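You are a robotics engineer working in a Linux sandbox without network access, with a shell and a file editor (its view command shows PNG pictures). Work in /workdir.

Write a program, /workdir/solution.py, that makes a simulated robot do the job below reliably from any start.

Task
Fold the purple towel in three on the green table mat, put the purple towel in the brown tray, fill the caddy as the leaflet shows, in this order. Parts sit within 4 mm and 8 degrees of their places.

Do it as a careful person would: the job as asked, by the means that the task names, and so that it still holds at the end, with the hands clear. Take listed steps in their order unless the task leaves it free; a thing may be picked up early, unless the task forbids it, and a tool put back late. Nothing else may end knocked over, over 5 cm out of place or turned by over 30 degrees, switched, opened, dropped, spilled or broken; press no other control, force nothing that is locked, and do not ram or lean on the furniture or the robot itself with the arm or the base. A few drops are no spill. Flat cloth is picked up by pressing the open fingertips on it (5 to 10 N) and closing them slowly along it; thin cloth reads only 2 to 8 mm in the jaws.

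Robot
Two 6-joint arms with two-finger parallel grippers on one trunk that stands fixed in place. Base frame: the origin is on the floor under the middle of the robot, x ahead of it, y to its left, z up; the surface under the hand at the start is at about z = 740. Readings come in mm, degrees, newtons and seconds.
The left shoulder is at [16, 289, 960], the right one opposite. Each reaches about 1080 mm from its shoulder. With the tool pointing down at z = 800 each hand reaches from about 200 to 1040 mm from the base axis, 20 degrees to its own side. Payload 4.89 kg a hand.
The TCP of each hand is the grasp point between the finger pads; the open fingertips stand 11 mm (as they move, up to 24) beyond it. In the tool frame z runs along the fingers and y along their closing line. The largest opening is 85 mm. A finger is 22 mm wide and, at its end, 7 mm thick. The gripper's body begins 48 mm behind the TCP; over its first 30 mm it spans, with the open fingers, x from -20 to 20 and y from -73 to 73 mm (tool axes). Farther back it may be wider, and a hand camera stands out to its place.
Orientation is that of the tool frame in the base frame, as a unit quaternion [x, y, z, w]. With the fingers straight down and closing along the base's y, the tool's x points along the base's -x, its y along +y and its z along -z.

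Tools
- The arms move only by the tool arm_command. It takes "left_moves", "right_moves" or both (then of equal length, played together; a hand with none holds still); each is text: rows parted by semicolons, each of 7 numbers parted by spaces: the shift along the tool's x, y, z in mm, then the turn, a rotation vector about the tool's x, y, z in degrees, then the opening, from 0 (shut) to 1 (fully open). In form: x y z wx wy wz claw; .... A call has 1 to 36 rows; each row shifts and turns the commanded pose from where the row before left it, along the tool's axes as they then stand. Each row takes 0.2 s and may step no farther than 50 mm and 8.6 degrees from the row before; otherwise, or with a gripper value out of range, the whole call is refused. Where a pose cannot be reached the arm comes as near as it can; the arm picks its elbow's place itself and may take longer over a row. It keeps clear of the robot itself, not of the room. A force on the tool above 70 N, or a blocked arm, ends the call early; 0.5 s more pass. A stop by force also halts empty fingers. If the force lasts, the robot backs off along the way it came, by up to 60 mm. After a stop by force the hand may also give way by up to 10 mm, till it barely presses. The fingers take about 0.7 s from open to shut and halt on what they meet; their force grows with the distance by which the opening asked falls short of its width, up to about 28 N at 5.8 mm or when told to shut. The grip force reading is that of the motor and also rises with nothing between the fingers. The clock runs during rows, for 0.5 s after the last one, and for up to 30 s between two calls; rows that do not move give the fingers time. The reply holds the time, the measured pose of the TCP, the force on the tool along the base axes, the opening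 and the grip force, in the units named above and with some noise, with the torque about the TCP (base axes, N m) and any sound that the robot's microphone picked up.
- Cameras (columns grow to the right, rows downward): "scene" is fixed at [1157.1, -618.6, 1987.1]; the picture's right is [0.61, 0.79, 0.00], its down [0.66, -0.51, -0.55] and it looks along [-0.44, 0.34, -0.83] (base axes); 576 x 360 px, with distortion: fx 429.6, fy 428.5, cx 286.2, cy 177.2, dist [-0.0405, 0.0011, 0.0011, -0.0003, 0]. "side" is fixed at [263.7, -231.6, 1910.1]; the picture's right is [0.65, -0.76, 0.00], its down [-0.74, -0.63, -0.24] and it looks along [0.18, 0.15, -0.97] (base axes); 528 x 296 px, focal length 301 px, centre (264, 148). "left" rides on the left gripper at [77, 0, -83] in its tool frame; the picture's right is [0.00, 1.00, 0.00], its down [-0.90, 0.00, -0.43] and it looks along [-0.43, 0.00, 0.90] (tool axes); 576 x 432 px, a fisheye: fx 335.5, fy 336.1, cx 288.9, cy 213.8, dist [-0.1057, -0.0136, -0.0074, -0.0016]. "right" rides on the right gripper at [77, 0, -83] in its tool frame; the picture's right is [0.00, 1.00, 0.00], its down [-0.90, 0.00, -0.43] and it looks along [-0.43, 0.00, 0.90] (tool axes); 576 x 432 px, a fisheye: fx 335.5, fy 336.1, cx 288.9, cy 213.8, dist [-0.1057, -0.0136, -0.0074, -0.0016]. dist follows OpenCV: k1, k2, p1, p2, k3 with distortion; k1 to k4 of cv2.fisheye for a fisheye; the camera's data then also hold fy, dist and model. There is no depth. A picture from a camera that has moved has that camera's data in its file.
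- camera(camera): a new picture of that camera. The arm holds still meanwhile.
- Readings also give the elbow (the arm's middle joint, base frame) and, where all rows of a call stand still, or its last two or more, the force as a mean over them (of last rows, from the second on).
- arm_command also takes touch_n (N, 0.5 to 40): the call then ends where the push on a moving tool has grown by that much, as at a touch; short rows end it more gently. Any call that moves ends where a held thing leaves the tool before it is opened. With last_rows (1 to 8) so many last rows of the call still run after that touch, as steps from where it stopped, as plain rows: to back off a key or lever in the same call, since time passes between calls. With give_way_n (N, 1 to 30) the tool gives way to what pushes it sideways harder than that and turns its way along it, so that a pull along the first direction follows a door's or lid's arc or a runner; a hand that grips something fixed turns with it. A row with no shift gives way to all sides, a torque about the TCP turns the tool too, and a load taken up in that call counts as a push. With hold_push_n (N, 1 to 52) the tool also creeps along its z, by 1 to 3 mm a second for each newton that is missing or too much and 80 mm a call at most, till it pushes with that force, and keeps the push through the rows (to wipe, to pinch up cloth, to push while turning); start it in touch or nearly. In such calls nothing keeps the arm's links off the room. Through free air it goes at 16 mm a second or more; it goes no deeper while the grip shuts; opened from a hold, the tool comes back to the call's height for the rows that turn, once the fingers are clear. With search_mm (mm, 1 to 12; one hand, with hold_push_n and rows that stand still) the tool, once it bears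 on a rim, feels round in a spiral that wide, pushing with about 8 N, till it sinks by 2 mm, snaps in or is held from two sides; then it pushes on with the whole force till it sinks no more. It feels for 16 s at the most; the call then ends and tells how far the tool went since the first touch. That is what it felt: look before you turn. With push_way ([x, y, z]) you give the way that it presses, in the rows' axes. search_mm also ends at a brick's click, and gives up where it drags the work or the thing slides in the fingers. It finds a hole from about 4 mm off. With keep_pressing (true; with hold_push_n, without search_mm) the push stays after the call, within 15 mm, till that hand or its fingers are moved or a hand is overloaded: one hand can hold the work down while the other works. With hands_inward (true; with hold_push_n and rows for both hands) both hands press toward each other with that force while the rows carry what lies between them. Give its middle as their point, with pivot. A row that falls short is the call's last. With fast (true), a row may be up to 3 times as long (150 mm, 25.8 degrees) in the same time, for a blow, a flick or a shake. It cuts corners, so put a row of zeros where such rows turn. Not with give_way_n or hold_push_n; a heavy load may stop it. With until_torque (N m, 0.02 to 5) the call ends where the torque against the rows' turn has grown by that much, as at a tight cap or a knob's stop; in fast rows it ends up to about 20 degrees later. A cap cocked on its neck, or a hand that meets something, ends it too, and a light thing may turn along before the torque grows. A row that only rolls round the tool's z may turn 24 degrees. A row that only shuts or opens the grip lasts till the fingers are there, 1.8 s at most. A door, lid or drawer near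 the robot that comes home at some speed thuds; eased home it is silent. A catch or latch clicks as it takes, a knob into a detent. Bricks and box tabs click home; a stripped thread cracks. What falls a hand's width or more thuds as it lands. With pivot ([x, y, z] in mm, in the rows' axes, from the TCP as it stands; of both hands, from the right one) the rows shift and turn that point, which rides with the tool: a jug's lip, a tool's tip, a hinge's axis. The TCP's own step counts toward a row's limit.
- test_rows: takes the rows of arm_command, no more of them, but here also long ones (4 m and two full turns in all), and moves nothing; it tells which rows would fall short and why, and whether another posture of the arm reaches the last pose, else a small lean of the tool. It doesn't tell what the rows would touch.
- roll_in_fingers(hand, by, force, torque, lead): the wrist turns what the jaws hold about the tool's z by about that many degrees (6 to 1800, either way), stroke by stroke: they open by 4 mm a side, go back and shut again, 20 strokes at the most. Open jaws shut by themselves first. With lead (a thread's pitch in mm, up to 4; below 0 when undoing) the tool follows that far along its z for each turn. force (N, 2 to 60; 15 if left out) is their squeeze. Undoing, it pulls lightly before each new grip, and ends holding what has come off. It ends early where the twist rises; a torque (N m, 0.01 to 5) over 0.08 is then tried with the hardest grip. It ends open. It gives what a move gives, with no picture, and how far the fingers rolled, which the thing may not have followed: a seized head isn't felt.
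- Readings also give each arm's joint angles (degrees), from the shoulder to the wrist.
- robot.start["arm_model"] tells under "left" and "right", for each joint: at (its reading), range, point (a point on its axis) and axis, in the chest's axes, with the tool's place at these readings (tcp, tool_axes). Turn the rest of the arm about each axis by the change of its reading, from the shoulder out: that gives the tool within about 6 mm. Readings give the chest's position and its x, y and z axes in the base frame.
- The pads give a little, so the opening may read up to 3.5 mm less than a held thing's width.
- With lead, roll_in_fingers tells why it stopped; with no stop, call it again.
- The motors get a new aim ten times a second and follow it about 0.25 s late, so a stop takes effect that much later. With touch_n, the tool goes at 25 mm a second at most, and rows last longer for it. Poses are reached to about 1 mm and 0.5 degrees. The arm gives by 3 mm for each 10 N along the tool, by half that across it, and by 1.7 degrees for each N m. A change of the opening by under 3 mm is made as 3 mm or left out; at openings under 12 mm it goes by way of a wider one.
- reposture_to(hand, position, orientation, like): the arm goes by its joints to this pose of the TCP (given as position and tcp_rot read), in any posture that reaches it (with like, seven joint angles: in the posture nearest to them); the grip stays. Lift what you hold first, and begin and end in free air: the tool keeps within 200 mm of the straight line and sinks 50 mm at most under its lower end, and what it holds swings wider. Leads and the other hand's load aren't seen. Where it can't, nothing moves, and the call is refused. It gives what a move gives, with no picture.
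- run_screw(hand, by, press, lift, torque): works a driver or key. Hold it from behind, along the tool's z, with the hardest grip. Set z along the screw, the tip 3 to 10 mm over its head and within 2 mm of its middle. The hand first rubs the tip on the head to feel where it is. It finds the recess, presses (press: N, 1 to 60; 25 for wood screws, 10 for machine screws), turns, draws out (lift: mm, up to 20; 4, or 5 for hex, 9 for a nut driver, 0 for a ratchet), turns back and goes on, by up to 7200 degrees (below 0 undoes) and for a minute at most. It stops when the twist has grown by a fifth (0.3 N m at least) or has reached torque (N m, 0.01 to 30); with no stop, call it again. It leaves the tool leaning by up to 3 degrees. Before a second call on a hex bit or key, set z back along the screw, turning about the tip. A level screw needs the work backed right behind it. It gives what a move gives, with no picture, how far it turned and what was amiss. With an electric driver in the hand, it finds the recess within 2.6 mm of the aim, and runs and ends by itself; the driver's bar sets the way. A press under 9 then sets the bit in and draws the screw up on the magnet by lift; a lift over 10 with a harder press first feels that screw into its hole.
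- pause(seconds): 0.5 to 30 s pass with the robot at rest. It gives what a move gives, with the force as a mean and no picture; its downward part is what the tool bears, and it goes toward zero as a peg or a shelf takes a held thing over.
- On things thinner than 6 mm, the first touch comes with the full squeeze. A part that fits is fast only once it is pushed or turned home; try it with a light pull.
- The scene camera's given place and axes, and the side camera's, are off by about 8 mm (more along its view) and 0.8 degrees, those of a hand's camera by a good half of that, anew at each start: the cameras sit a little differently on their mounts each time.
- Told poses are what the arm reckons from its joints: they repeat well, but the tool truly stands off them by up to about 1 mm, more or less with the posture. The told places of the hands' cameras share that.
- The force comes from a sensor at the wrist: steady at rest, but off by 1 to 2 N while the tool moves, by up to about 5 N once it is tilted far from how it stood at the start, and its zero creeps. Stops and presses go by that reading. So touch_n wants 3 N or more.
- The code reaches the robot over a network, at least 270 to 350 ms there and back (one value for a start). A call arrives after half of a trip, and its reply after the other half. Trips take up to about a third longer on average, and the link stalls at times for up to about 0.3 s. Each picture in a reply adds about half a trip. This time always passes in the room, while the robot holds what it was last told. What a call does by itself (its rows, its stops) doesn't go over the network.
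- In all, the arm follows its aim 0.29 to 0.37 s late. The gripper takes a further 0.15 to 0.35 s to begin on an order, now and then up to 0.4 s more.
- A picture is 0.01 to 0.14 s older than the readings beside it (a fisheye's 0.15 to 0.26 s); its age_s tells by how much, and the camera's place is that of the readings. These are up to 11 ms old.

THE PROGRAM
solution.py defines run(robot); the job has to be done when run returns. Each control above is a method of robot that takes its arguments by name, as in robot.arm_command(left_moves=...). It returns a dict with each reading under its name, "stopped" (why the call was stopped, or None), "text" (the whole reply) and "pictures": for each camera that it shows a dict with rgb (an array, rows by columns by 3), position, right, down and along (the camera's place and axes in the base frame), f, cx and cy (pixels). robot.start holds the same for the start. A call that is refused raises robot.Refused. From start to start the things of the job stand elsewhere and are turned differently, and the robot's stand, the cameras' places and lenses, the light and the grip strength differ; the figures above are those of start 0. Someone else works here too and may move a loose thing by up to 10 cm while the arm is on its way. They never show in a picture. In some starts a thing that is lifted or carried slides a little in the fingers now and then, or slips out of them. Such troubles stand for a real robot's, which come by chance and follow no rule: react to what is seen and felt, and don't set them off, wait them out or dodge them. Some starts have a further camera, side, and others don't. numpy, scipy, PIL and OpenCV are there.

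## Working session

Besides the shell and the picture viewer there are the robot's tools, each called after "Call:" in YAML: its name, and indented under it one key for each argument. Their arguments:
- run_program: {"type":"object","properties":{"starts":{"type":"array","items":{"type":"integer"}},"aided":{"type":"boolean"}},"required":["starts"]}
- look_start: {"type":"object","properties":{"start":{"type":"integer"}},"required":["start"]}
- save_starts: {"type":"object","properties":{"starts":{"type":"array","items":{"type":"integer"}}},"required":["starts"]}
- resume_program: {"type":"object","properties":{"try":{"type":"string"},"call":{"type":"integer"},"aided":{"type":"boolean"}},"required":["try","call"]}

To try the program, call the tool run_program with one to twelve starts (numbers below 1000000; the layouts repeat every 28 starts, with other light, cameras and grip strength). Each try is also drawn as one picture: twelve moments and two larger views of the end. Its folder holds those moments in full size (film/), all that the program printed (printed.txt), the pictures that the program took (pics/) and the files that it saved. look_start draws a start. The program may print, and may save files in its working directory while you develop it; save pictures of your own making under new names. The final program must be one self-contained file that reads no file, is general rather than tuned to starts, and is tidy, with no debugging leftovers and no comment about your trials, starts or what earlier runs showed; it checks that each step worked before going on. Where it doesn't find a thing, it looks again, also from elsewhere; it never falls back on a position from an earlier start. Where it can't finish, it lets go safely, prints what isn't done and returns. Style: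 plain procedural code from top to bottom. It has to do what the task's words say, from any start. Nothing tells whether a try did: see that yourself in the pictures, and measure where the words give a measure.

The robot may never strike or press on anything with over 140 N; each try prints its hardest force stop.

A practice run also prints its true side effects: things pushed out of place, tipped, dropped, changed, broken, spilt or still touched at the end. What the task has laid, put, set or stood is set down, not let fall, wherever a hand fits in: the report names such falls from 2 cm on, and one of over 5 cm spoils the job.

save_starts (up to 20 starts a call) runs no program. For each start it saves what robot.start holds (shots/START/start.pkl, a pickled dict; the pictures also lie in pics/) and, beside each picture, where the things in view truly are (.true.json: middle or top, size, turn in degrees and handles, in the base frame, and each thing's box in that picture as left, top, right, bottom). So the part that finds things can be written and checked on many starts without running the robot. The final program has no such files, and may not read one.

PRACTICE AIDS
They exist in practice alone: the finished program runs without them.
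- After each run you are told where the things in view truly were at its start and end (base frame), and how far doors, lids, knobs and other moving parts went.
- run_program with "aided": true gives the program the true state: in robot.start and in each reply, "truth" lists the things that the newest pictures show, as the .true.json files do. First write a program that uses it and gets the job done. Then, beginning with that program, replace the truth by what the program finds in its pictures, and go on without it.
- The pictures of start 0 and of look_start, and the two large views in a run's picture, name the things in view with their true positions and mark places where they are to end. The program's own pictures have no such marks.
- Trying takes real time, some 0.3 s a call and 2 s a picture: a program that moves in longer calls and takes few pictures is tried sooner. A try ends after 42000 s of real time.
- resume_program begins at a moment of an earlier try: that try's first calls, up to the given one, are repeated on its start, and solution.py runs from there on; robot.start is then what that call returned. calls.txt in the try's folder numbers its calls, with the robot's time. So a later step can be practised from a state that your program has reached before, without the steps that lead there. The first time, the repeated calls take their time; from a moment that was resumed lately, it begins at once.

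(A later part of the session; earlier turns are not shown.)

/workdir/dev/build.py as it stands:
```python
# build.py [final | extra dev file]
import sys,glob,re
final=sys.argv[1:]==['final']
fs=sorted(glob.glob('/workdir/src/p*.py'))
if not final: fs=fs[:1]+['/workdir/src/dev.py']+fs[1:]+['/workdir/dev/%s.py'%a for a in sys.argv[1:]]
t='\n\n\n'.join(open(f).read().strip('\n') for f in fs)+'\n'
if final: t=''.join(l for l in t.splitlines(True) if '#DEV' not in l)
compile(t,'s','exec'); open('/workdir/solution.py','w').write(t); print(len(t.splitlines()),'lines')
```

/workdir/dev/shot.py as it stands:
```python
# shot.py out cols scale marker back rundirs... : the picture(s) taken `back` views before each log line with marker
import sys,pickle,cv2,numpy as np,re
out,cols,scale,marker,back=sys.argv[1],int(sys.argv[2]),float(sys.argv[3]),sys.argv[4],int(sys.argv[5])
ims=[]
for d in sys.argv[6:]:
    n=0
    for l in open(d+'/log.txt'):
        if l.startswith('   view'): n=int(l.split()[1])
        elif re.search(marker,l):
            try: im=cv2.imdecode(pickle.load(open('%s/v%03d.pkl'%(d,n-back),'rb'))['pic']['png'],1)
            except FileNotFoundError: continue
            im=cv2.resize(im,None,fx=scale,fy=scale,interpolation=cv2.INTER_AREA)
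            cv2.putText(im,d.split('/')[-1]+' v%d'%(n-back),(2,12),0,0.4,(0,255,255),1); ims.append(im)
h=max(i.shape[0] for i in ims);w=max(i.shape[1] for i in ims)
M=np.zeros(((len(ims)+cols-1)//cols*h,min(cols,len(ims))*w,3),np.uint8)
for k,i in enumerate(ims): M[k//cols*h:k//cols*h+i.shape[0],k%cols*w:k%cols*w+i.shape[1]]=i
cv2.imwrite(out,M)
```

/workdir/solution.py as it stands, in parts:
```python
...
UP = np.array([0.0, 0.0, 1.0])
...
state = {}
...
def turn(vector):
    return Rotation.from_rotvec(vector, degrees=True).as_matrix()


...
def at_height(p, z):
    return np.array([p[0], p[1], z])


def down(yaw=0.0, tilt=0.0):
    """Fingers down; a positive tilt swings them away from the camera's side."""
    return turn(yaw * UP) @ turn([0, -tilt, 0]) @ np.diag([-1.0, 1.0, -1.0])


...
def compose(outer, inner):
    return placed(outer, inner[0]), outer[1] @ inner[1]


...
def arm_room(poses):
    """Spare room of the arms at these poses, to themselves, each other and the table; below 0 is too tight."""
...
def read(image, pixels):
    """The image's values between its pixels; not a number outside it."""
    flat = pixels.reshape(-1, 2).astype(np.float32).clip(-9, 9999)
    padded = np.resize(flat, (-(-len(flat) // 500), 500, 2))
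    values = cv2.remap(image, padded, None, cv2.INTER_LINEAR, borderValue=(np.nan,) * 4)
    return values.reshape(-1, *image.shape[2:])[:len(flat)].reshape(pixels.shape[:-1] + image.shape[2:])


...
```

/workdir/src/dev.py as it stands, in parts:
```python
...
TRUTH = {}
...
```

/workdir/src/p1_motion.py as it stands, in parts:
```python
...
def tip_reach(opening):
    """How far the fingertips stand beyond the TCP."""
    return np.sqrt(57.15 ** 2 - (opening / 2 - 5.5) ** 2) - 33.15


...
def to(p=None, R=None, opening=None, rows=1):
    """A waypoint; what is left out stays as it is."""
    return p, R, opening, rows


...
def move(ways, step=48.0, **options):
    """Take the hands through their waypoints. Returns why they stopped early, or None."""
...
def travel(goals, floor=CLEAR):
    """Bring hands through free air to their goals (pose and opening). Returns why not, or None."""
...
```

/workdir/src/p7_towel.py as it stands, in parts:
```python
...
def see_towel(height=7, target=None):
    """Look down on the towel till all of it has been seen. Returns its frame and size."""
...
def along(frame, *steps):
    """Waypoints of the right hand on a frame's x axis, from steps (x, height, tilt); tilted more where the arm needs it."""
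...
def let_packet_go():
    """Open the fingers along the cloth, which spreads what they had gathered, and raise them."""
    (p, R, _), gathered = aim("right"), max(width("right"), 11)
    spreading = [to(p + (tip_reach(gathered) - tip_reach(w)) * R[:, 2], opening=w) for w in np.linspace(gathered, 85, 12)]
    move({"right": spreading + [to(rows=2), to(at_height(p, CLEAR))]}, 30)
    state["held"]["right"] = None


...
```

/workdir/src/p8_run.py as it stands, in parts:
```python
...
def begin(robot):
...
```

Call:
resume_program:
  try: "006_start15"
  call: 15
  aided: true

```text
start 15: the program ran to its end; ended at 160 s after 50 calls; force stops 0; side effects: none; picture: runs/027_start15/film.png
truly, at the start (base frame, mm): purple towel middle [405.0, -160.0, 743.0], its own corners [[249.0, -383.0, 744.0], [547.0, -386.0, 743.0], [552.0, 56.0, 744.0], [258.0, 59.0, 743.0]], 100% lying open; green table mat top [405.0, -160.0, 740.0], turned -90.0 degrees; tray top [404.0, -529.0, 745.0], turned -82.0 degrees; white soap caddy middle [482.0, 185.0, 759.0], turned -90.0 degrees; slatted drainer middle [249.0, 244.0, 756.0], turned -72.0 degrees; pink soap middle [318.0, 133.0, 757.0], turned 83.0 degrees; small orange bottle middle [462.0, 83.0, 762.0], turned -78.0 degrees; small green bottle middle [358.0, 195.0, 784.0], turned 97.0 degrees; small blue bottle middle [350.0, 247.0, 784.0], turned -90.0 degrees; caddy board middle [390.0, 185.0, 744.0], turned -90.0 degrees; green linen box middle [559.0, 371.0, 775.0], turned -92.0 degrees; leaflet middle [752.0, -45.0, 873.0], turned -76.0 degrees; brown tray middle [404.0, -529.0, 754.0], turned -82.0 degrees; teal t-shirt middle [740.0, -663.0, 770.0], its own corners (two of the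 hem, then the upper outer ends) [[686.0, -679.0, 741.0], [698.0, -617.0, 741.0], [722.0, -567.0, 741.0], [785.0, -681.0, 741.0]], the middle of its top edge [728.0, -612.0, 773.0], 21% lying open
truly, at the end (base frame, mm): purple towel middle [375.0, -54.0, 769.0], its own corners [[317.0, 42.0, 745.0], [425.0, 22.0, 747.0], [456.0, -68.0, 751.0], [299.0, -46.0, 754.0]], 18% lying open; green table mat top [405.0, -160.0, 740.0], turned -90.0 degrees; tray top [404.0, -529.0, 745.0], turned -82.0 degrees; white soap caddy middle [482.0, 185.0, 759.0], turned -90.0 degrees; slatted drainer middle [249.0, 244.0, 756.0], turned -72.0 degrees; pink soap middle [318.0, 133.0, 757.0], turned 83.0 degrees; small orange bottle middle [464.0, 87.0, 762.0], turned -66.0 degrees; small green bottle middle [358.0, 195.0, 784.0], turned 97.0 degrees; small blue bottle middle [350.0, 247.0, 784.0], turned -90.0 degrees; green linen box middle [559.0, 371.0, 775.0], turned -92.0 degrees; caddy board middle [390.0, 185.0, 744.0], turned -90.0 degrees; leaflet middle [752.0, -45.0, 873.0], turned -76.0 degrees
```

```bash
cd /workdir && grep -E "NO WAY|TOWEL|hold|left the" runs/027*/log.txt | sed -E 's/ e \[[^]]*\]//g; s/hull.*\]\]//' | cut -c1-170; python3 dev/shot.py /tmp/m.png 5 0.55 "TOWEL true" 0 runs/027*
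```

```text
TOWEL seen [397.7 -56.4] yaw 3.72 [305.3 150.1] fill 0.93
TOWEL true [[254, 10, 743], [545, 25, 760], [553, -110, 767], [261, -105, 763]]  775.0 0.34
   t=71.7 r [398.6 -56.4 773.6] F [ 0.3 -0.6 10.4] w 14.1 {'hold_push_n': 10}  
TOWEL true [[271, 17, 744], [528, 25, 762], [543, -109, 768], [273, -101, 766]]  782.0 0.28
TOWEL true [[308, 13, 743], [485, 26, 750], [527, -103, 763], [278, -89, 773]]  846.0 0.22
TOWEL true [[331, 3, 787], [444, 21, 791], [515, -84, 797], [280, -81, 825]]  906.0 0.18
TOWEL true [[331, 3, 847], [444, 22, 851], [515, -82, 856], [280, -80, 885]]  966.0 0.17
TOWEL true [[328, 10, 743], [461, 33, 755], [519, -85, 755], [279, -80, 774]]  856.0 0.19
   t=89.0 r [397.7 -55.7 782.9] F [1.3 0.4 7.1] w 12.8 {'hold_push_n': 7}  
TOWEL true [[319, 13, 743], [499, 41, 743], [542, -77, 755], [263, -81, 764]]  784.0 0.28
TOWEL seen [392.6 -43.7] yaw 1.97 [286.7 159.6] fill 0.74
TOWEL true [[319, 13, 743], [499, 41, 743], [542, -77, 755], [263, -81, 764]]  784.0 0.28
   t=124.1 r [392.6 -44.  773.7] F [1.1 0.  9.9] w 17.9 {'hold_push_n': 10}  
TOWEL true [[335, 39, 743], [477, 39, 765], [525, -72, 766], [292, -59, 769]]  786.0 0.23
TOWEL true [[345, 46, 769], [465, 38, 762], [505, -88, 757], [303, -58, 761]]  851.0 0.19
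TOWEL true [[326, 38, 829], [477, 9, 808], [450, -64, 751], [339, -56, 783]]  911.0 0.12
TOWEL true [[326, 38, 888], [476, 11, 868], [451, -63, 811], [341, -56, 842]]  971.0 0.12
TOWEL true [[333, 41, 779], [433, 26, 752], [455, -68, 751], [327, -64, 748]]  861.0 0.13
   t=142.8 r [392.4 -43.2 792.2] F [-1.5  0.5 12.5] w 17.3 {'hold_push_n': 7}  
TOWEL true [[317, 42, 745], [425, 22, 747], [456, -68, 751], [299, -46, 754]]  813.0 0.18
TOWEL seen [367.6 -41.9] yaw -27.7 [181.7 162.4] fill 0.75
TOWEL true [[317, 42, 745], [425, 22, 747], [456, -68, 751], [299, -46, 754]]  813.0 0.18
```

View /tmp/m.png

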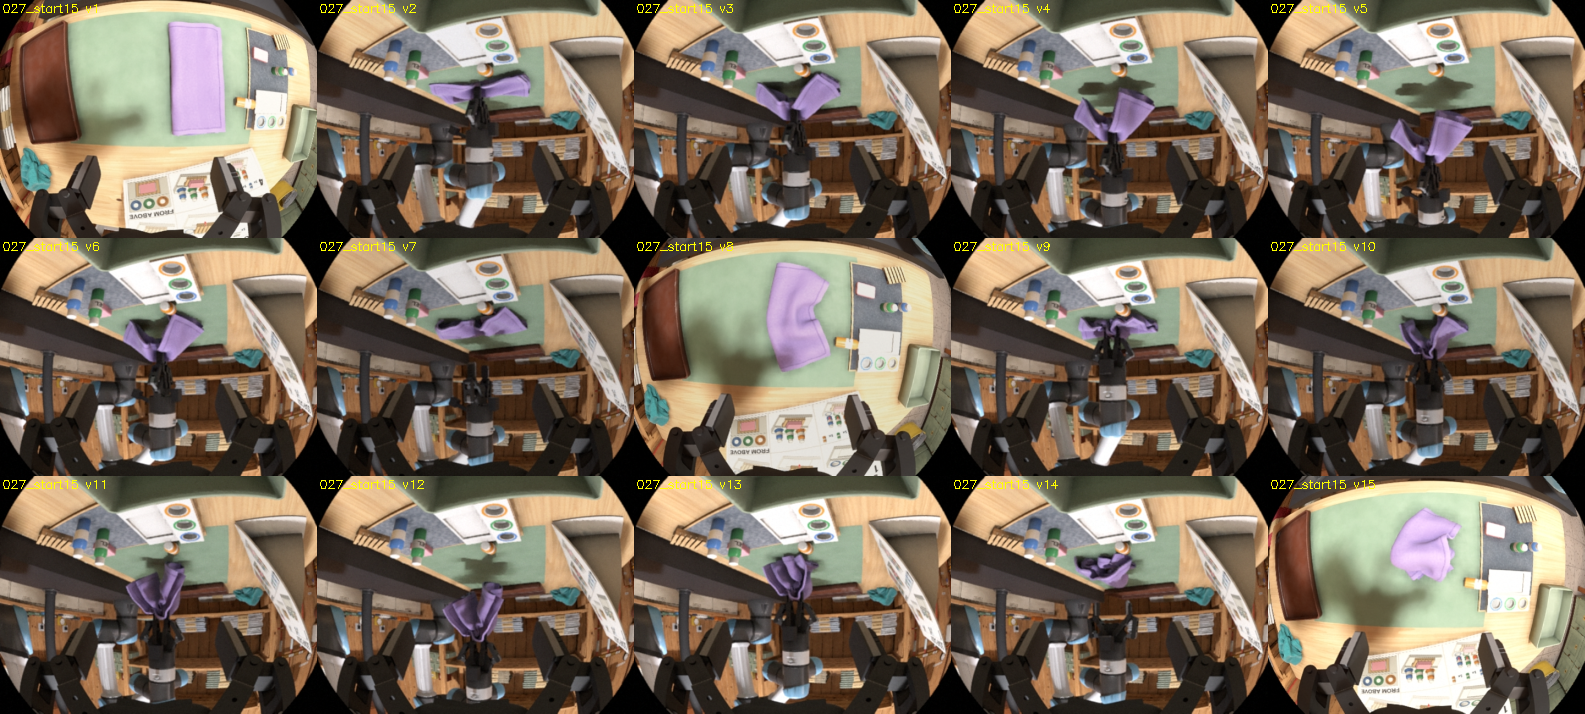

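```bash
cd /workdir && cat > /tmp/r3.py <<'EOF'
import sys,json,glob; sys.path.insert(0,'/workdir')
from solution import *
state['base']={'left':np.array([60,420,960.]),'right':np.array([60,-420,960.])}
def P(fr,off,z,tl,yr,tr,half=105):
    return {'left':compose(fr,(np.array([-half,off,z]),down(90,tl))),'right':compose(fr,(np.array([half,0,z]),down(yr,tr)))}
for s in range(28):
    T={}
    for f in glob.glob('shots/%d/pics/*.true.json'%s):
        j=json.load(open(f))
        for t in (j if isinstance(j,list) else j['things']): T[t['name']]=t
    if 'brown tray' not in T: continue
    t=T['brown tray']; fr=(at_height(t['centre'],740),turn((t['yaw']+90)*UP)); m=np.array(T['green table mat']['top'])
    out=[]
    for tl,yr,tr in ((-30,90,0),(-40,90,0),(-40,-90,0),(-40,-90,-20),(-50,-90,-20)):
        off=next((o for o in range(0,300,10) if min(arm_room(P(fr,o,z,tl,yr,tr,h)) for z,h in ((35,115),(130,85)))>0),None)
        out.append((off,int(min(arm_room(P((m+(0,dy,0),np.eye(3)),0,z,tl,yr,tr,h)) for dy in (-150,0,90) for z,h in ((28,105),(135,85))))))
    print(s,*out,end=' |\n'if s%2 else ' | ')
EOF
python3 /tmp/r3.py
```

```text
0 (20, 5) (0, 10) (0, 10) (0, 20) (None, -23) | 1 (180, 3) (140, 10) (140, 10) (140, 20) (280, -22) |
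2 (70, 5) (40, 10) (40, 10) (40, 22) (None, -18) | 3 (100, 0) (70, 10) (70, 10) (70, 17) (None, -26) |
4 (20, 5) (0, 10) (0, 10) (0, 20) (None, -23) | 5 (None, 5) (None, 10) (None, 10) (None, 14) (None, -28) |
6 (160, 5) (130, 10) (130, 10) (130, 22) (190, -20) | 7 (70, 5) (40, 10) (40, 10) (40, 22) (None, -20) |
8 (0, 5) (0, 10) (0, 10) (0, 22) (70, -20) | 9 (120, 0) (100, 10) (100, 10) (100, 17) (None, -26) |
10 (50, 5) (30, 10) (30, 10) (30, 22) (None, -20) | 11 (70, 5) (40, 10) (40, 10) (40, 22) (None, -20) |
12 (20, 5) (0, 10) (0, 10) (0, 22) (None, -17) | 13 (90, 5) (150, 10) (150, 10) (150, 18) (None, -24) |
14 (170, 5) (40, 10) (40, 10) (160, 16) (None, -27) | 15 (200, 5) (160, 10) (160, 10) (280, 16) (None, -27) |
16 (10, 5) (0, 10) (0, 10) (0, 22) (None, -17) | 17 (10, 5) (0, 10) (0, 10) (0, 22) (None, -14) |
18 (140, 5) (190, 10) (190, 10) (190, 20) (None, -23) | 20 (100, 5) (70, 10) (70, 10) (70, 18) (None, -24) | 21 (70, 5) (50, 10) (50, 10) (50, 22) (None, -20) |
22 (20, 5) (0, 10) (0, 10) (0, 22) (None, -17) | 23 (10, 5) (0, 10) (0, 10) (0, 20) (90, -22) |
24 (30, 5) (0, 10) (0, 10) (0, 22) (None, -17) | 25 (140, 5) (80, 10) (80, 10) (120, 16) (None, -27) |
26 (130, 0) (100, 10) (100, 10) (100, 15) (None, -28) | 27 (20, 5) (0, 10) (0, 10) (0, 17) (None, -25) |
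```

```bash
cd /workdir && cat > dev/x4.py <<'EOF'
def run(robot):
    begin(robot)
    for t in robot.start['truth']: TRUTH[t['name']] = t
    frame, size = see_towel(15, np.array([405, -160, 740.]))
    t = TRUTH['brown tray']; tray = (at_height(t['centre'], 740), turn((t['yaw'] + 90) * UP))
    at = lambda f, x, z, tilt=0: to(*compose(f, (np.array([x, 0, z]), down(0, tilt))))
    x = 0 if MODE[0] == 'c' else 35 - size[0] / 2
    travel({'right': (*at(frame, x, 135)[:2], OPEN)})
    move({'right': [at(frame, x, 67)]}, 20); move({'right': [at(frame, x, 17 + tip_reach(OPEN))]}, 5, touch_n=6)
    move({"right": [to(rows=4), to(opening=0, rows=14), to(rows=2)]}, hold_push_n=9)
    if MODE[0] == 'c':
        move({'right': [at(frame, 0, 185), at(tray, 0, 185), to(rows=3)]}, 25)
    else:
        move({'right': along(frame, (x + 20, 110, -25), (x + 100, 240, -55), (x + 170, 350, -60))["right"] + along(tray, (100, 350, -60))["right"]}, 30)
    if MODE[1] == 'd':
        move({'right': [to(opening=60), to(rows=6)]})
    else:
        move({'right': [at(tray, 0, 130)] + [at(tray, 6 * (-1) ** i, z) for i, z in enumerate(range(124, 45, -6))]}, 25); move({"right": [to(rows=3)]}, hold_push_n=7)
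        let_packet_go()
    frame, size = see_towel(15, tray[0])
EOF
v(){ echo "MODE='$1'; OPEN=$2" > dev/v.py; python3 dev/build.py x4 v; }; v cd 85
```

```text
1492 lines
```

Call:
resume_program:
  try: "006_start15"
  call: 15
  aided: true

```text
start 15: the program crashed; ended at 53 s after 3 calls; force stops 0; side effects: none; picture: runs/028_start15/film.png
truly, at the start (base frame, mm): purple towel middle [405.0, -160.0, 743.0], its own corners [[249.0, -383.0, 744.0], [547.0, -386.0, 743.0], [552.0, 56.0, 744.0], [258.0, 59.0, 743.0]], 100% lying open; green table mat top [405.0, -160.0, 740.0], turned -90.0 degrees; tray top [404.0, -529.0, 745.0], turned -82.0 degrees; white soap caddy middle [482.0, 185.0, 759.0], turned -90.0 degrees; slatted drainer middle [249.0, 244.0, 756.0], turned -72.0 degrees; pink soap middle [318.0, 133.0, 757.0], turned 83.0 degrees; small orange bottle middle [462.0, 83.0, 762.0], turned -78.0 degrees; small green bottle middle [358.0, 195.0, 784.0], turned 97.0 degrees; small blue bottle middle [350.0, 247.0, 784.0], turned -90.0 degrees; caddy board middle [390.0, 185.0, 744.0], turned -90.0 degrees; green linen box middle [559.0, 371.0, 775.0], turned -92.0 degrees; leaflet middle [752.0, -45.0, 873.0], turned -76.0 degrees; brown tray middle [404.0, -529.0, 754.0], turned -82.0 degrees; teal t-shirt middle [740.0, -663.0, 770.0], its own corners (two of the hem, then the upper outer ends) [[686.0, -679.0, 741.0], [698.0, -617.0, 741.0], [722.0, -567.0, 741.0], [785.0, -681.0, 741.0]], the middle of its top edge [728.0, -612.0, 773.0], 21% lying open
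truly, at the end (base frame, mm): purple towel middle [405.0, -67.0, 752.0], its own corners [[254.0, 10.0, 743.0], [545.0, 25.0, 760.0], [553.0, -110.0, 767.0], [261.0, -105.0, 763.0]], 34% lying open; green table mat top [405.0, -160.0, 740.0], turned -90.0 degrees; tray top [404.0, -529.0, 745.0], turned -82.0 degrees; white soap caddy middle [482.0, 185.0, 759.0], turned -90.0 degrees; slatted drainer middle [249.0, 244.0, 756.0], turned -72.0 degrees; pink soap middle [318.0, 133.0, 757.0], turned 83.0 degrees; small orange bottle middle [464.0, 87.0, 762.0], turned -66.0 degrees; small green bottle middle [358.0, 195.0, 784.0], turned 97.0 degrees; small blue bottle middle [350.0, 247.0, 784.0], turned -90.0 degrees; green linen box middle [559.0, 371.0, 775.0], turned -92.0 degrees; caddy board middle [390.0, 185.0, 744.0], turned -90.0 degrees; leaflet middle [752.0, -45.0, 873.0], turned -76.0 degrees
Traceback (most recent call last):
  File "solution.py", line 1474, in run
    t = TRUTH['brown tray']; tray = (at_height(t['centre'], 740), turn((t['yaw'] + 90) * UP))
        ~~~~~^^^^^^^^^^^^^^
KeyError: 'brown tray'
```

```bash
cd /workdir && v(){ echo "MODE='$1'; OPEN=$2" > dev/v.py; python3 dev/build.py x4 v; }; v ed 85
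```

```text
1492 lines
```

Call:
resume_program:
  try: "006_start15"
  call: 15
  aided: true

```text
start 15: the program crashed; ended at 53 s after 3 calls; force stops 0; side effects: none; picture: runs/029_start15/film.png
truly, at the start (base frame, mm): purple towel middle [405.0, -160.0, 743.0], its own corners [[249.0, -383.0, 744.0], [547.0, -386.0, 743.0], [552.0, 56.0, 744.0], [258.0, 59.0, 743.0]], 100% lying open; green table mat top [405.0, -160.0, 740.0], turned -90.0 degrees; tray top [404.0, -529.0, 745.0], turned -82.0 degrees; white soap caddy middle [482.0, 185.0, 759.0], turned -90.0 degrees; slatted drainer middle [249.0, 244.0, 756.0], turned -72.0 degrees; pink soap middle [318.0, 133.0, 757.0], turned 83.0 degrees; small orange bottle middle [462.0, 83.0, 762.0], turned -78.0 degrees; small green bottle middle [358.0, 195.0, 784.0], turned 97.0 degrees; small blue bottle middle [350.0, 247.0, 784.0], turned -90.0 degrees; caddy board middle [390.0, 185.0, 744.0], turned -90.0 degrees; green linen box middle [559.0, 371.0, 775.0], turned -92.0 degrees; leaflet middle [752.0, -45.0, 873.0], turned -76.0 degrees; brown tray middle [404.0, -529.0, 754.0], turned -82.0 degrees; teal t-shirt middle [740.0, -663.0, 770.0], its own corners (two of the hem, then the upper outer ends) [[686.0, -679.0, 741.0], [698.0, -617.0, 741.0], [722.0, -567.0, 741.0], [785.0, -681.0, 741.0]], the middle of its top edge [728.0, -612.0, 773.0], 21% lying open
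truly, at the end (base frame, mm): purple towel middle [405.0, -67.0, 752.0], its own corners [[254.0, 10.0, 743.0], [545.0, 25.0, 760.0], [553.0, -110.0, 767.0], [261.0, -105.0, 763.0]], 34% lying open; green table mat top [405.0, -160.0, 740.0], turned -90.0 degrees; tray top [404.0, -529.0, 745.0], turned -82.0 degrees; white soap caddy middle [482.0, 185.0, 759.0], turned -90.0 degrees; slatted drainer middle [249.0, 244.0, 756.0], turned -72.0 degrees; pink soap middle [318.0, 133.0, 757.0], turned 83.0 degrees; small orange bottle middle [464.0, 87.0, 762.0], turned -66.0 degrees; small green bottle middle [358.0, 195.0, 784.0], turned 97.0 degrees; small blue bottle middle [350.0, 247.0, 784.0], turned -90.0 degrees; green linen box middle [559.0, 371.0, 775.0], turned -92.0 degrees; caddy board middle [390.0, 185.0, 744.0], turned -90.0 degrees; leaflet middle [752.0, -45.0, 873.0], turned -76.0 degrees
Traceback (most recent call last):
  File "solution.py", line 1474, in run
    t = TRUTH['brown tray']; tray = (at_height(t['centre'], 740), turn((t['yaw'] + 90) * UP))
        ~~~~~^^^^^^^^^^^^^^
KeyError: 'brown tray'
```

```bash
cd /workdir && v(){ echo "MODE='$1'; OPEN=$2" > dev/v.py; python3 dev/build.py x4 v; }; v cs 60
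```

```text
1492 lines
```

Call:
resume_program:
  try: "006_start15"
  call: 15
  aided: true

```text
start 15: the program crashed; ended at 53 s after 3 calls; force stops 0; side effects: none; picture: runs/030_start15/film.png
truly, at the start (base frame, mm): purple towel middle [405.0, -160.0, 743.0], its own corners [[249.0, -383.0, 744.0], [547.0, -386.0, 743.0], [552.0, 56.0, 744.0], [258.0, 59.0, 743.0]], 100% lying open; green table mat top [405.0, -160.0, 740.0], turned -90.0 degrees; tray top [404.0, -529.0, 745.0], turned -82.0 degrees; white soap caddy middle [482.0, 185.0, 759.0], turned -90.0 degrees; slatted drainer middle [249.0, 244.0, 756.0], turned -72.0 degrees; pink soap middle [318.0, 133.0, 757.0], turned 83.0 degrees; small orange bottle middle [462.0, 83.0, 762.0], turned -78.0 degrees; small green bottle middle [358.0, 195.0, 784.0], turned 97.0 degrees; small blue bottle middle [350.0, 247.0, 784.0], turned -90.0 degrees; caddy board middle [390.0, 185.0, 744.0], turned -90.0 degrees; green linen box middle [559.0, 371.0, 775.0], turned -92.0 degrees; leaflet middle [752.0, -45.0, 873.0], turned -76.0 degrees; brown tray middle [404.0, -529.0, 754.0], turned -82.0 degrees; teal t-shirt middle [740.0, -663.0, 770.0], its own corners (two of the hem, then the upper outer ends) [[686.0, -679.0, 741.0], [698.0, -617.0, 741.0], [722.0, -567.0, 741.0], [785.0, -681.0, 741.0]], the middle of its top edge [728.0, -612.0, 773.0], 21% lying open
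truly, at the end (base frame, mm): purple towel middle [405.0, -67.0, 752.0], its own corners [[254.0, 10.0, 743.0], [545.0, 25.0, 760.0], [553.0, -110.0, 767.0], [261.0, -105.0, 763.0]], 34% lying open; green table mat top [405.0, -160.0, 740.0], turned -90.0 degrees; tray top [404.0, -529.0, 745.0], turned -82.0 degrees; white soap caddy middle [482.0, 185.0, 759.0], turned -90.0 degrees; slatted drainer middle [249.0, 244.0, 756.0], turned -72.0 degrees; pink soap middle [318.0, 133.0, 757.0], turned 83.0 degrees; small orange bottle middle [464.0, 87.0, 762.0], turned -66.0 degrees; small green bottle middle [358.0, 195.0, 784.0], turned 97.0 degrees; small blue bottle middle [350.0, 247.0, 784.0], turned -90.0 degrees; green linen box middle [559.0, 371.0, 775.0], turned -92.0 degrees; caddy board middle [390.0, 185.0, 744.0], turned -90.0 degrees; leaflet middle [752.0, -45.0, 873.0], turned -76.0 degrees
Traceback (most recent call last):
  File "solution.py", line 1474, in run
    t = TRUTH['brown tray']; tray = (at_height(t['centre'], 740), turn((t['yaw'] + 90) * UP))
        ~~~~~^^^^^^^^^^^^^^
KeyError: 'brown tray'
```

```bash
cd /workdir && grep -h -E "NO WAY|TOWEL|hold|left the|reach" runs/0{28,29,30}*/log.txt | sed -E 's/ e \[[^]]*\]//g; s/hull.*\]\]//' | cut -c1-170; python3 dev/shot.py /tmp/m.png 6 0.5 "TOWEL true" 0 runs/0{28,29,30}*
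```

```text
TOWEL seen [397.7 -56.5] yaw 3.73 [305.3 149.2] fill 0.93
TOWEL true [[254, 10, 743], [545, 25, 760], [553, -110, 767], [261, -105, 763]]  775.0 0.34
TOWEL seen [397.6 -55.7] yaw 3.37 [304.8 150.3] fill 0.92
TOWEL true [[254, 10, 743], [545, 25, 760], [553, -110, 767], [261, -105, 763]]  775.0 0.34
TOWEL seen [397.6 -56.5] yaw 3.73 [305.1 149.2] fill 0.93
TOWEL true [[254, 10, 743], [545, 25, 760], [553, -110, 767], [261, -105, 763]]  775.0 0.34
```

View /tmp/m.png

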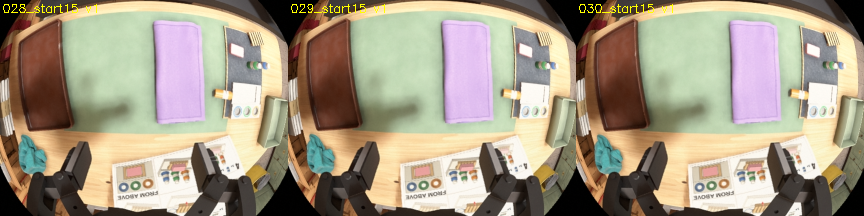

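```bash
cd /workdir && sed -i "s/t = TRUTH\['brown tray'\];/t = dict(centre=(404, -529), yaw=-82);/" dev/x4.py; v(){ echo "MODE='$1'; OPEN=$2" > dev/v.py; python3 dev/build.py x4 v; }; v cd 85
```

```text
1492 lines
```

Call:
resume_program:
  try: "006_start15"
  call: 15
  aided: true

```text
start 15: the program ran to its end; ended at 80 s after 12 calls; force stops 0; side effects: none; picture: runs/031_start15/film.png
truly, at the start (base frame, mm): purple towel middle [405.0, -160.0, 743.0], its own corners [[249.0, -383.0, 744.0], [547.0, -386.0, 743.0], [552.0, 56.0, 744.0], [258.0, 59.0, 743.0]], 100% lying open; green table mat top [405.0, -160.0, 740.0], turned -90.0 degrees; tray top [404.0, -529.0, 745.0], turned -82.0 degrees; white soap caddy middle [482.0, 185.0, 759.0], turned -90.0 degrees; slatted drainer middle [249.0, 244.0, 756.0], turned -72.0 degrees; pink soap middle [318.0, 133.0, 757.0], turned 83.0 degrees; small orange bottle middle [462.0, 83.0, 762.0], turned -78.0 degrees; small green bottle middle [358.0, 195.0, 784.0], turned 97.0 degrees; small blue bottle middle [350.0, 247.0, 784.0], turned -90.0 degrees; caddy board middle [390.0, 185.0, 744.0], turned -90.0 degrees; green linen box middle [559.0, 371.0, 775.0], turned -92.0 degrees; leaflet middle [752.0, -45.0, 873.0], turned -76.0 degrees; brown tray middle [404.0, -529.0, 754.0], turned -82.0 degrees; teal t-shirt middle [740.0, -663.0, 770.0], its own corners (two of the hem, then the upper outer ends) [[686.0, -679.0, 741.0], [698.0, -617.0, 741.0], [722.0, -567.0, 741.0], [785.0, -681.0, 741.0]], the middle of its top edge [728.0, -612.0, 773.0], 21% lying open
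truly, at the end (base frame, mm): purple towel middle [405.0, -533.0, 767.0], its own corners [[332.0, -461.0, 748.0], [445.0, -450.0, 748.0], [518.0, -550.0, 750.0], [288.0, -570.0, 758.0]], 21% lying open; green table mat top [405.0, -160.0, 740.0], turned -90.0 degrees; tray top [404.0, -529.0, 745.0], turned -82.0 degrees; white soap caddy middle [482.0, 185.0, 759.0], turned -90.0 degrees; slatted drainer middle [249.0, 244.0, 756.0], turned -72.0 degrees; pink soap middle [318.0, 133.0, 757.0], turned 83.0 degrees; small orange bottle middle [464.0, 87.0, 762.0], turned -66.0 degrees; small green bottle middle [358.0, 195.0, 784.0], turned 97.0 degrees; small blue bottle middle [350.0, 247.0, 784.0], turned -90.0 degrees; green linen box middle [559.0, 371.0, 775.0], turned -92.0 degrees; brown tray middle [404.0, -529.0, 754.0], turned -82.0 degrees; caddy board middle [390.0, 185.0, 744.0], turned -90.0 degrees
```

```bash
cd /workdir && v(){ echo "MODE='$1'; OPEN=$2" > dev/v.py; python3 dev/build.py x4 v; }; v ed 85
```

```text
1492 lines
```

Call:
resume_program:
  try: "006_start15"
  call: 15
  aided: true

```text
start 15: the program ran to its end; ended at 80 s after 12 calls; force stops 0; side effects: none; picture: runs/032_start15/film.png
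truly, at the start (base frame, mm): purple towel middle [405.0, -160.0, 743.0], its own corners [[249.0, -383.0, 744.0], [547.0, -386.0, 743.0], [552.0, 56.0, 744.0], [258.0, 59.0, 743.0]], 100% lying open; green table mat top [405.0, -160.0, 740.0], turned -90.0 degrees; tray top [404.0, -529.0, 745.0], turned -82.0 degrees; white soap caddy middle [482.0, 185.0, 759.0], turned -90.0 degrees; slatted drainer middle [249.0, 244.0, 756.0], turned -72.0 degrees; pink soap middle [318.0, 133.0, 757.0], turned 83.0 degrees; small orange bottle middle [462.0, 83.0, 762.0], turned -78.0 degrees; small green bottle middle [358.0, 195.0, 784.0], turned 97.0 degrees; small blue bottle middle [350.0, 247.0, 784.0], turned -90.0 degrees; caddy board middle [390.0, 185.0, 744.0], turned -90.0 degrees; green linen box middle [559.0, 371.0, 775.0], turned -92.0 degrees; leaflet middle [752.0, -45.0, 873.0], turned -76.0 degrees; brown tray middle [404.0, -529.0, 754.0], turned -82.0 degrees; teal t-shirt middle [740.0, -663.0, 770.0], its own corners (two of the hem, then the upper outer ends) [[686.0, -679.0, 741.0], [698.0, -617.0, 741.0], [722.0, -567.0, 741.0], [785.0, -681.0, 741.0]], the middle of its top edge [728.0, -612.0, 773.0], 21% lying open
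truly, at the end (base frame, mm): purple towel middle [447.0, -504.0, 766.0], its own corners [[486.0, -421.0, 748.0], [557.0, -447.0, 750.0], [514.0, -567.0, 754.0], [352.0, -448.0, 757.0]], 25% lying open; green table mat top [405.0, -160.0, 740.0], turned -90.0 degrees; tray top [404.0, -529.0, 745.0], turned -82.0 degrees; white soap caddy middle [482.0, 185.0, 759.0], turned -90.0 degrees; slatted drainer middle [249.0, 244.0, 756.0], turned -72.0 degrees; pink soap middle [318.0, 133.0, 757.0], turned 83.0 degrees; small orange bottle middle [464.0, 87.0, 762.0], turned -66.0 degrees; small green bottle middle [358.0, 195.0, 784.0], turned 97.0 degrees; small blue bottle middle [350.0, 247.0, 784.0], turned -90.0 degrees; green linen box middle [559.0, 371.0, 775.0], turned -92.0 degrees; brown tray middle [404.0, -529.0, 754.0], turned -82.0 degrees; caddy board middle [390.0, 185.0, 744.0], turned -90.0 degrees
```

```bash
cd /workdir && v(){ echo "MODE='$1'; OPEN=$2" > dev/v.py; python3 dev/build.py x4 v; }; v cs 60
```

```text
1492 lines
```

Call:
resume_program:
  try: "006_start15"
  call: 15
  aided: true

```text
start 15: the program ran to its end; ended at 90 s after 15 calls; force stops 0; side effects: none; picture: runs/033_start15/film.png
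truly, at the start (base frame, mm): purple towel middle [405.0, -160.0, 743.0], its own corners [[249.0, -383.0, 744.0], [547.0, -386.0, 743.0], [552.0, 56.0, 744.0], [258.0, 59.0, 743.0]], 100% lying open; green table mat top [405.0, -160.0, 740.0], turned -90.0 degrees; tray top [404.0, -529.0, 745.0], turned -82.0 degrees; white soap caddy middle [482.0, 185.0, 759.0], turned -90.0 degrees; slatted drainer middle [249.0, 244.0, 756.0], turned -72.0 degrees; pink soap middle [318.0, 133.0, 757.0], turned 83.0 degrees; small orange bottle middle [462.0, 83.0, 762.0], turned -78.0 degrees; small green bottle middle [358.0, 195.0, 784.0], turned 97.0 degrees; small blue bottle middle [350.0, 247.0, 784.0], turned -90.0 degrees; caddy board middle [390.0, 185.0, 744.0], turned -90.0 degrees; green linen box middle [559.0, 371.0, 775.0], turned -92.0 degrees; leaflet middle [752.0, -45.0, 873.0], turned -76.0 degrees; brown tray middle [404.0, -529.0, 754.0], turned -82.0 degrees; teal t-shirt middle [740.0, -663.0, 770.0], its own corners (two of the hem, then the upper outer ends) [[686.0, -679.0, 741.0], [698.0, -617.0, 741.0], [722.0, -567.0, 741.0], [785.0, -681.0, 741.0]], the middle of its top edge [728.0, -612.0, 773.0], 21% lying open
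truly, at the end (base frame, mm): purple towel middle [409.0, -537.0, 767.0], its own corners [[340.0, -470.0, 748.0], [480.0, -439.0, 748.0], [514.0, -531.0, 748.0], [307.0, -584.0, 756.0]], 21% lying open; green table mat top [405.0, -160.0, 740.0], turned -90.0 degrees; tray top [404.0, -529.0, 745.0], turned -82.0 degrees; white soap caddy middle [482.0, 185.0, 759.0], turned -90.0 degrees; slatted drainer middle [249.0, 244.0, 756.0], turned -72.0 degrees; pink soap middle [318.0, 133.0, 757.0], turned 83.0 degrees; small orange bottle middle [464.0, 87.0, 762.0], turned -66.0 degrees; small green bottle middle [358.0, 195.0, 784.0], turned 97.0 degrees; small blue bottle middle [350.0, 247.0, 784.0], turned -90.0 degrees; green linen box middle [559.0, 371.0, 775.0], turned -92.0 degrees; brown tray middle [404.0, -529.0, 754.0], turned -82.0 degrees; caddy board middle [390.0, 185.0, 744.0], turned -90.0 degrees
```

```bash
cd /workdir && grep -h -E "NO WAY|TOWEL|hold|left the|reach" runs/03[123]*/log.txt | grep -v -E "\[254, 10|\[397" | sed -E 's/ e \[[^]]*\]//g; s/hull.*\]\]//' | cut -c1-170; python3 dev/shot.py /tmp/m.png 6 0.8 "TOWEL true ..(?!254, 10)" 0 runs/03[123]*
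```

```text
   t=65.5 r [398.7 -55.9 774.1] F [-0.7  0.8  9.5] w 16.3 {'hold_push_n': 9}  
TOWEL seen [ 393.  -521.4] yaw 3.97 [248.3 147.7] fill 0.75
TOWEL true [[332, -461, 748], [445, -450, 748], [518, -550, 750], [288, -570, 758]]  807.0 0.21
   t=65.6 r [280.7 -64.6 774.5] F [ 0.7 -1.9  8.8] w 15.2 {'hold_push_n': 9}  
TOWEL seen [ 448.6 -485.2] yaw -35.22 [226.5 192.8] fill 0.75
TOWEL true [[486, -421, 748], [557, -447, 750], [514, -567, 754], [352, -448, 757]]  806.0 0.25
TOWEL seen [398.  -55.7] yaw 3.37 [305.5 150.3] fill 0.92
   t=65.2 r [398.8 -55.  773.4] F [-1.4  1.2  9.7] w 11.5 {'hold_push_n': 9}  
   t=79.4 r [ 399.2 -531.   789.4] F [1.6 0.8 6.8] w 11.2 {'hold_push_n': 7}  
TOWEL seen [ 400.9 -525.5] yaw 8.39 [231.8 153.8] fill 0.76
TOWEL true [[340, -470, 748], [480, -439, 748], [514, -531, 748], [307, -584, 756]]  798.0 0.21
```

View /tmp/m.png

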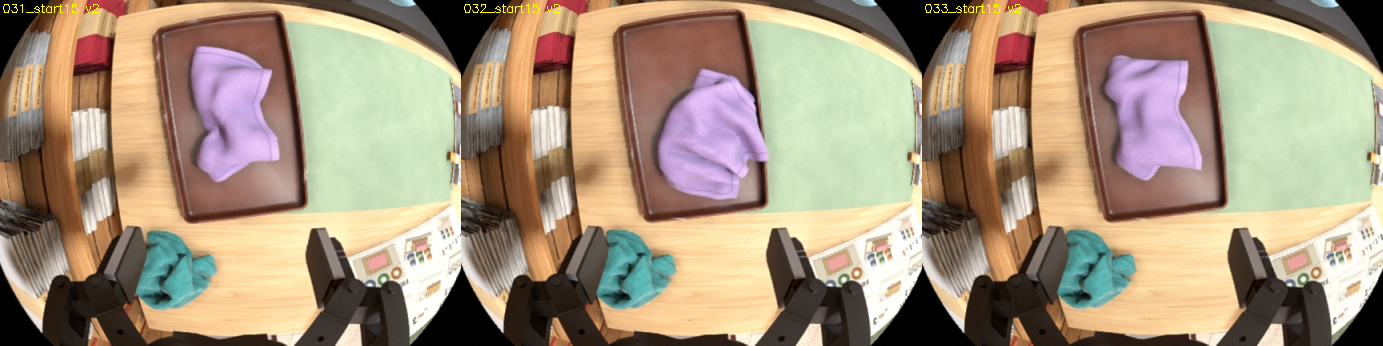

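```bash
cd /workdir && cat > /tmp/r4.py <<'EOF'
import sys,json,glob; sys.path.insert(0,'/workdir')
from solution import *
state['base']={'left':np.array([60,420,960.]),'right':np.array([60,-420,960.])}
for s in range(28):
    T={}
    for f in glob.glob('shots/%d/pics/*.true.json'%s):
        j=json.load(open(f))
        for t in (j if isinstance(j,list) else j['things']): T[t['name']]=t
    if 'brown tray' not in T: continue
    t=T['brown tray']; fr=(at_height(t['centre'],740),turn((t['yaw']+90)*UP)); m=np.array(T['green table mat']['top'])
    out=[]
    for e in (-1,1):
        st=[((m+(0,60,0),np.eye(3)),x,z,t) for x,z,t in ((117,30,0),(97,110,25),(17,240,55),(17,350,60))]+[(fr,x,z,t) for x,z,t in ((-178,350,60),(-178,290,60),(-133,250,60),(42,100,20),(117,45,0))]
        out.append([next((d for d in sorted(range(-60,31,5),key=abs) if arm_room({'right':compose(f,(np.array([e*x,0,z]),down(0,e*(t+d))))})>0),99) for f,x,z,t in st])
    print(s,int(m[0]),*[' '.join(map(str,o)) for o in out],sep=' | ')
EOF
python3 /tmp/r4.py; ls -d runs/00[7-9]* runs/01[016]*; python3 - <<'EOF'
import glob
for f in sorted(glob.glob('/workdir/dev/e[4-7].py')): print(f); print(open(f).read()[-900:])
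EOF
```

```text
0 | 505 | 0 0 0 0 -10 -5 0 0 0 | 0 0 0 0 -30 -30 -20 0 0
1 | 605 | 0 0 0 0 -50 -45 -30 0 0 | 0 0 0 0 0 0 0 0 0
2 | 605 | 0 0 0 -5 -40 -35 -15 0 0 | 0 0 0 0 0 0 0 0 0
3 | 505 | 0 0 0 0 -25 -15 0 0 0 | 0 0 0 0 -30 -30 -15 0 0
4 | 455 | 0 0 0 0 0 0 0 0 0 | 0 0 0 0 -45 -45 -30 0 0
5 | 405 | 0 0 0 0 0 0 0 0 0 | 0 0 -10 -15 99 99 -55 0 0
6 | 605 | 0 0 0 0 -50 -40 -25 0 0 | 0 0 0 0 0 -5 0 0 0
7 | 555 | 0 0 0 0 -30 -25 -5 0 0 | 0 0 0 0 -20 -20 -10 0 0
8 | 555 | 0 0 0 0 -35 -25 -10 0 0 | 0 0 0 0 -25 -25 -15 0 0
9 | 505 | 0 0 0 0 -25 -20 0 0 0 | 0 0 0 0 -25 -25 -15 0 0
10 | 555 | 0 0 0 0 -35 -30 -10 0 0 | 0 0 0 0 0 0 0 0 0
11 | 555 | 0 0 0 0 -30 -20 0 0 0 | 0 0 0 0 -10 -10 0 0 0
12 | 555 | 0 0 0 0 -30 -25 -5 0 0 | 0 0 0 0 -25 -25 -15 0 0
13 | 505 | 0 0 0 0 -15 -5 0 0 0 | 0 0 0 0 -25 -25 -10 0 0
14 | 405 | 0 0 0 0 0 0 0 0 0 | 0 0 -10 -15 99 99 -35 0 0
15 | 405 | 0 0 0 0 0 0 0 0 5 | 0 0 -10 -15 99 99 -50 0 0
16 | 555 | 0 0 0 0 -30 -20 0 0 0 | 0 0 0 0 -30 -30 -20 0 0
17 | 555 | 0 0 0 -5 -30 -20 -5 0 0 | 0 0 0 0 -30 -30 -20 0 0
18 | 455 | 0 0 0 0 0 0 0 0 0 | 0 0 0 0 -40 -40 -30 0 0
20 | 505 | 0 0 0 0 -30 -20 -5 0 0 | 0 0 0 0 -20 -20 -5 0 0
21 | 555 | 0 0 0 0 -30 -20 -5 0 0 | 0 0 0 0 0 0 0 0 0
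22 | 555 | 0 0 0 0 -30 -20 -5 0 0 | 0 0 0 0 -30 -30 -15 0 0
23 | 555 | 0 0 0 0 -35 -25 -10 0 0 | 0 0 0 0 -25 -25 -15 0 0
24 | 555 | 0 0 0 0 -30 -25 -5 0 0 | 0 0 0 0 -20 -20 -10 0 0
25 | 405 | 0 0 0 0 0 0 0 0 5 | 0 0 -10 -15 99 99 -60 0 0
26 | 455 | 0 0 0 0 -20 -10 0 0 0 | 0 0 0 0 -35 -35 -25 0 0
27 | 405 | 0 0 0 0 0 0 0 0 10 | 0 0 -5 -10 99 99 -55 0 0
runs/007_start15
runs/008_start15
runs/009_start15
runs/010_start15
runs/011_start15
runs/016_start15
/workdir/dev/e4.py
sg)
def look(c):
    go(left=[((c[0]-50,c[1]+400,1000),down(0),1)],right=[((c[0]+30,c[1]+50,1020),down(0,-20),1)])
    cam('right'); return tw()
def run(robot):
    begin(robot)
    S['T']={t['name']:t for t in robot.start['truth']}
    t=tw(); c=np.array(t['centre']); C=t['own_corners']
    a,b=C[3],C[2]
    P={'left':np.array([a[0]+22,a[1]-20,0]),'right':np.array([b[0]-22,b[1]-20,0])}
    pinch2(P,34)
    go(**{h:[(P[h]+(0,-25,830),),(P[h]+(0,-15,968),),(P[h]+(0,-115,950),)] for h in P},step=20)
    cam('left');cam('right');C=tw()['own_corners']
    yr=(C[0][1]+C[1][1])/2
    ye=yr+162+20
    W={h:[((P[h][0],yr+302,885),rx(12)@down()),((P[h][0],ye+50,845),rx(22)@down()),((P[h][0],ye+12,805),rx(30)@down()),((P[h][0],ye,775),rx(30)@down())] for h in P}
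    go(**W,step=20); release(W,-1)
    t=look(c); C=t['own_corners']
    fold(C[0],C[1],1,max(k[1] for k in t['corners'])-5)
    look(c)

/workdir/dev/e5.py
0,1000),down(-90,35),1)],right=[(p+900*Z,down(0,0),op)])
    go(right=[(p+800*Z,),(p+768*Z,None,None,4)])
    go(right=[(None,None,op,4),(None,None,0,14),(None,None,0,2)],hold_push_n=8)
    cam('right')
    go(right=[((300,-60,850),down(0,-25)),((380,-60,980),down(0,-55)),((450,-100,1090),down(0,-60)),((450,-370,1090),down(-90,-60)),(None,None,None,8)],step=30)
    go(right=[((450,-370,1025),),((450,-325,985),),((450,-150,835),down(-90,-20)),((450,-105,808),down(-90,-10))],step=20)
    go(left=[((450,100,870),down(-90,35))])
    cam('right');cam('left');tw()
    go(right=[((450,-60,780),down(-90,0))],step=7)
    cam('right');tw()
    go(right=[(None,None,0,3)],hold_push_n=7)
    q=pose('right')[0]; a=pose('right')[1][:,2]
    go(right=[(q-a*(tip(w)-tip(15)),None,w/85) for w in np.linspace(15,85,12)]+[(None,None,1,2)])
    cam('right');tw()
    go(right=[(q+130*Z,)])
    cam('left');tw()

/workdir/dev/e6.py
Z=np.array([0,0,1.])
def run(robot):
    begin2(robot)
    P={'left':np.array([280,-16,0.]),'right':np.array([526,-6,0.])}; op=50/85
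    go(**{h:[(P[h]+900*Z,down(0),op),(P[h]+800*Z,),(P[h]+777*Z,None,None,2)] for h in P})
    go(**{h:[(None,None,op,4),(None,None,0,10),(None,None,0,2)] for h in P},hold_push_n=8)
    cam('scene');tw()
    go(**{h:[(P[h]+(0,-20,840),),(P[h]+(0,-90,930),),(P[h]+(0,-160,930),),(P[h]+(0,-160,868),),(P[h]+(0,-220,835),rx(20)@down()),(P[h]+(0,-262,790),rx(35)@down()),(P[h]+(0,-268,778),rx(35)@down())] for h in P},step=20)
    cam('scene');tw()
    go(**{h:[(None,None,0.45,3),(P[h]+(0,-293,790),None,None,3),(P[h]+(0,-293,900),down())] for h in P},step=30)
    go(left=[((400,200,1000),down(0),1)],right=[((435,-200,1000),down(0,-20),1)])
    cam('right');tw()

/workdir/dev/e7.py
True).as_matrix()
    def test(P):
        r=robot.test_rows(**{h+'_moves':rows_of(h,p) for h,p in P.items()}); out.append((P,r['text']))
    go(left=[((450,330,900),down(),1)],right=[((450,-330,900),down(),1)]); go(left=[(None,)])
    for i in range(120):
        h=['left','right'][i%2]; s=1 if h=='left' else -1
        test({h:line(h,(rng.uniform(130,280),s*rng.uniform(130,620),rng.uniform(760,1050) if i%3==0 else rng.uniform(760,880)),lean(50 if i%4<2 else 5)@down(rng.uniform(-120,120)))})
    go(left=[((330,-150,850),down(),1)],right=[((590,-150,850),down(),1)]); go(left=[(None,)])
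    for i in range(80):
        x=rng.uniform(270,480); y=rng.uniform(-520,-380); z=rng.uniform(765,900); L=rx(rng.uniform(-10,40))
        test({'left':line('left',(x,y,z),L@lean(15)@down()),'right':line('right',(x+rng.uniform(220,260),y,z),L@lean(15)@down())})
    pickle.dump(out,open('probe.pkl','wb'))
```

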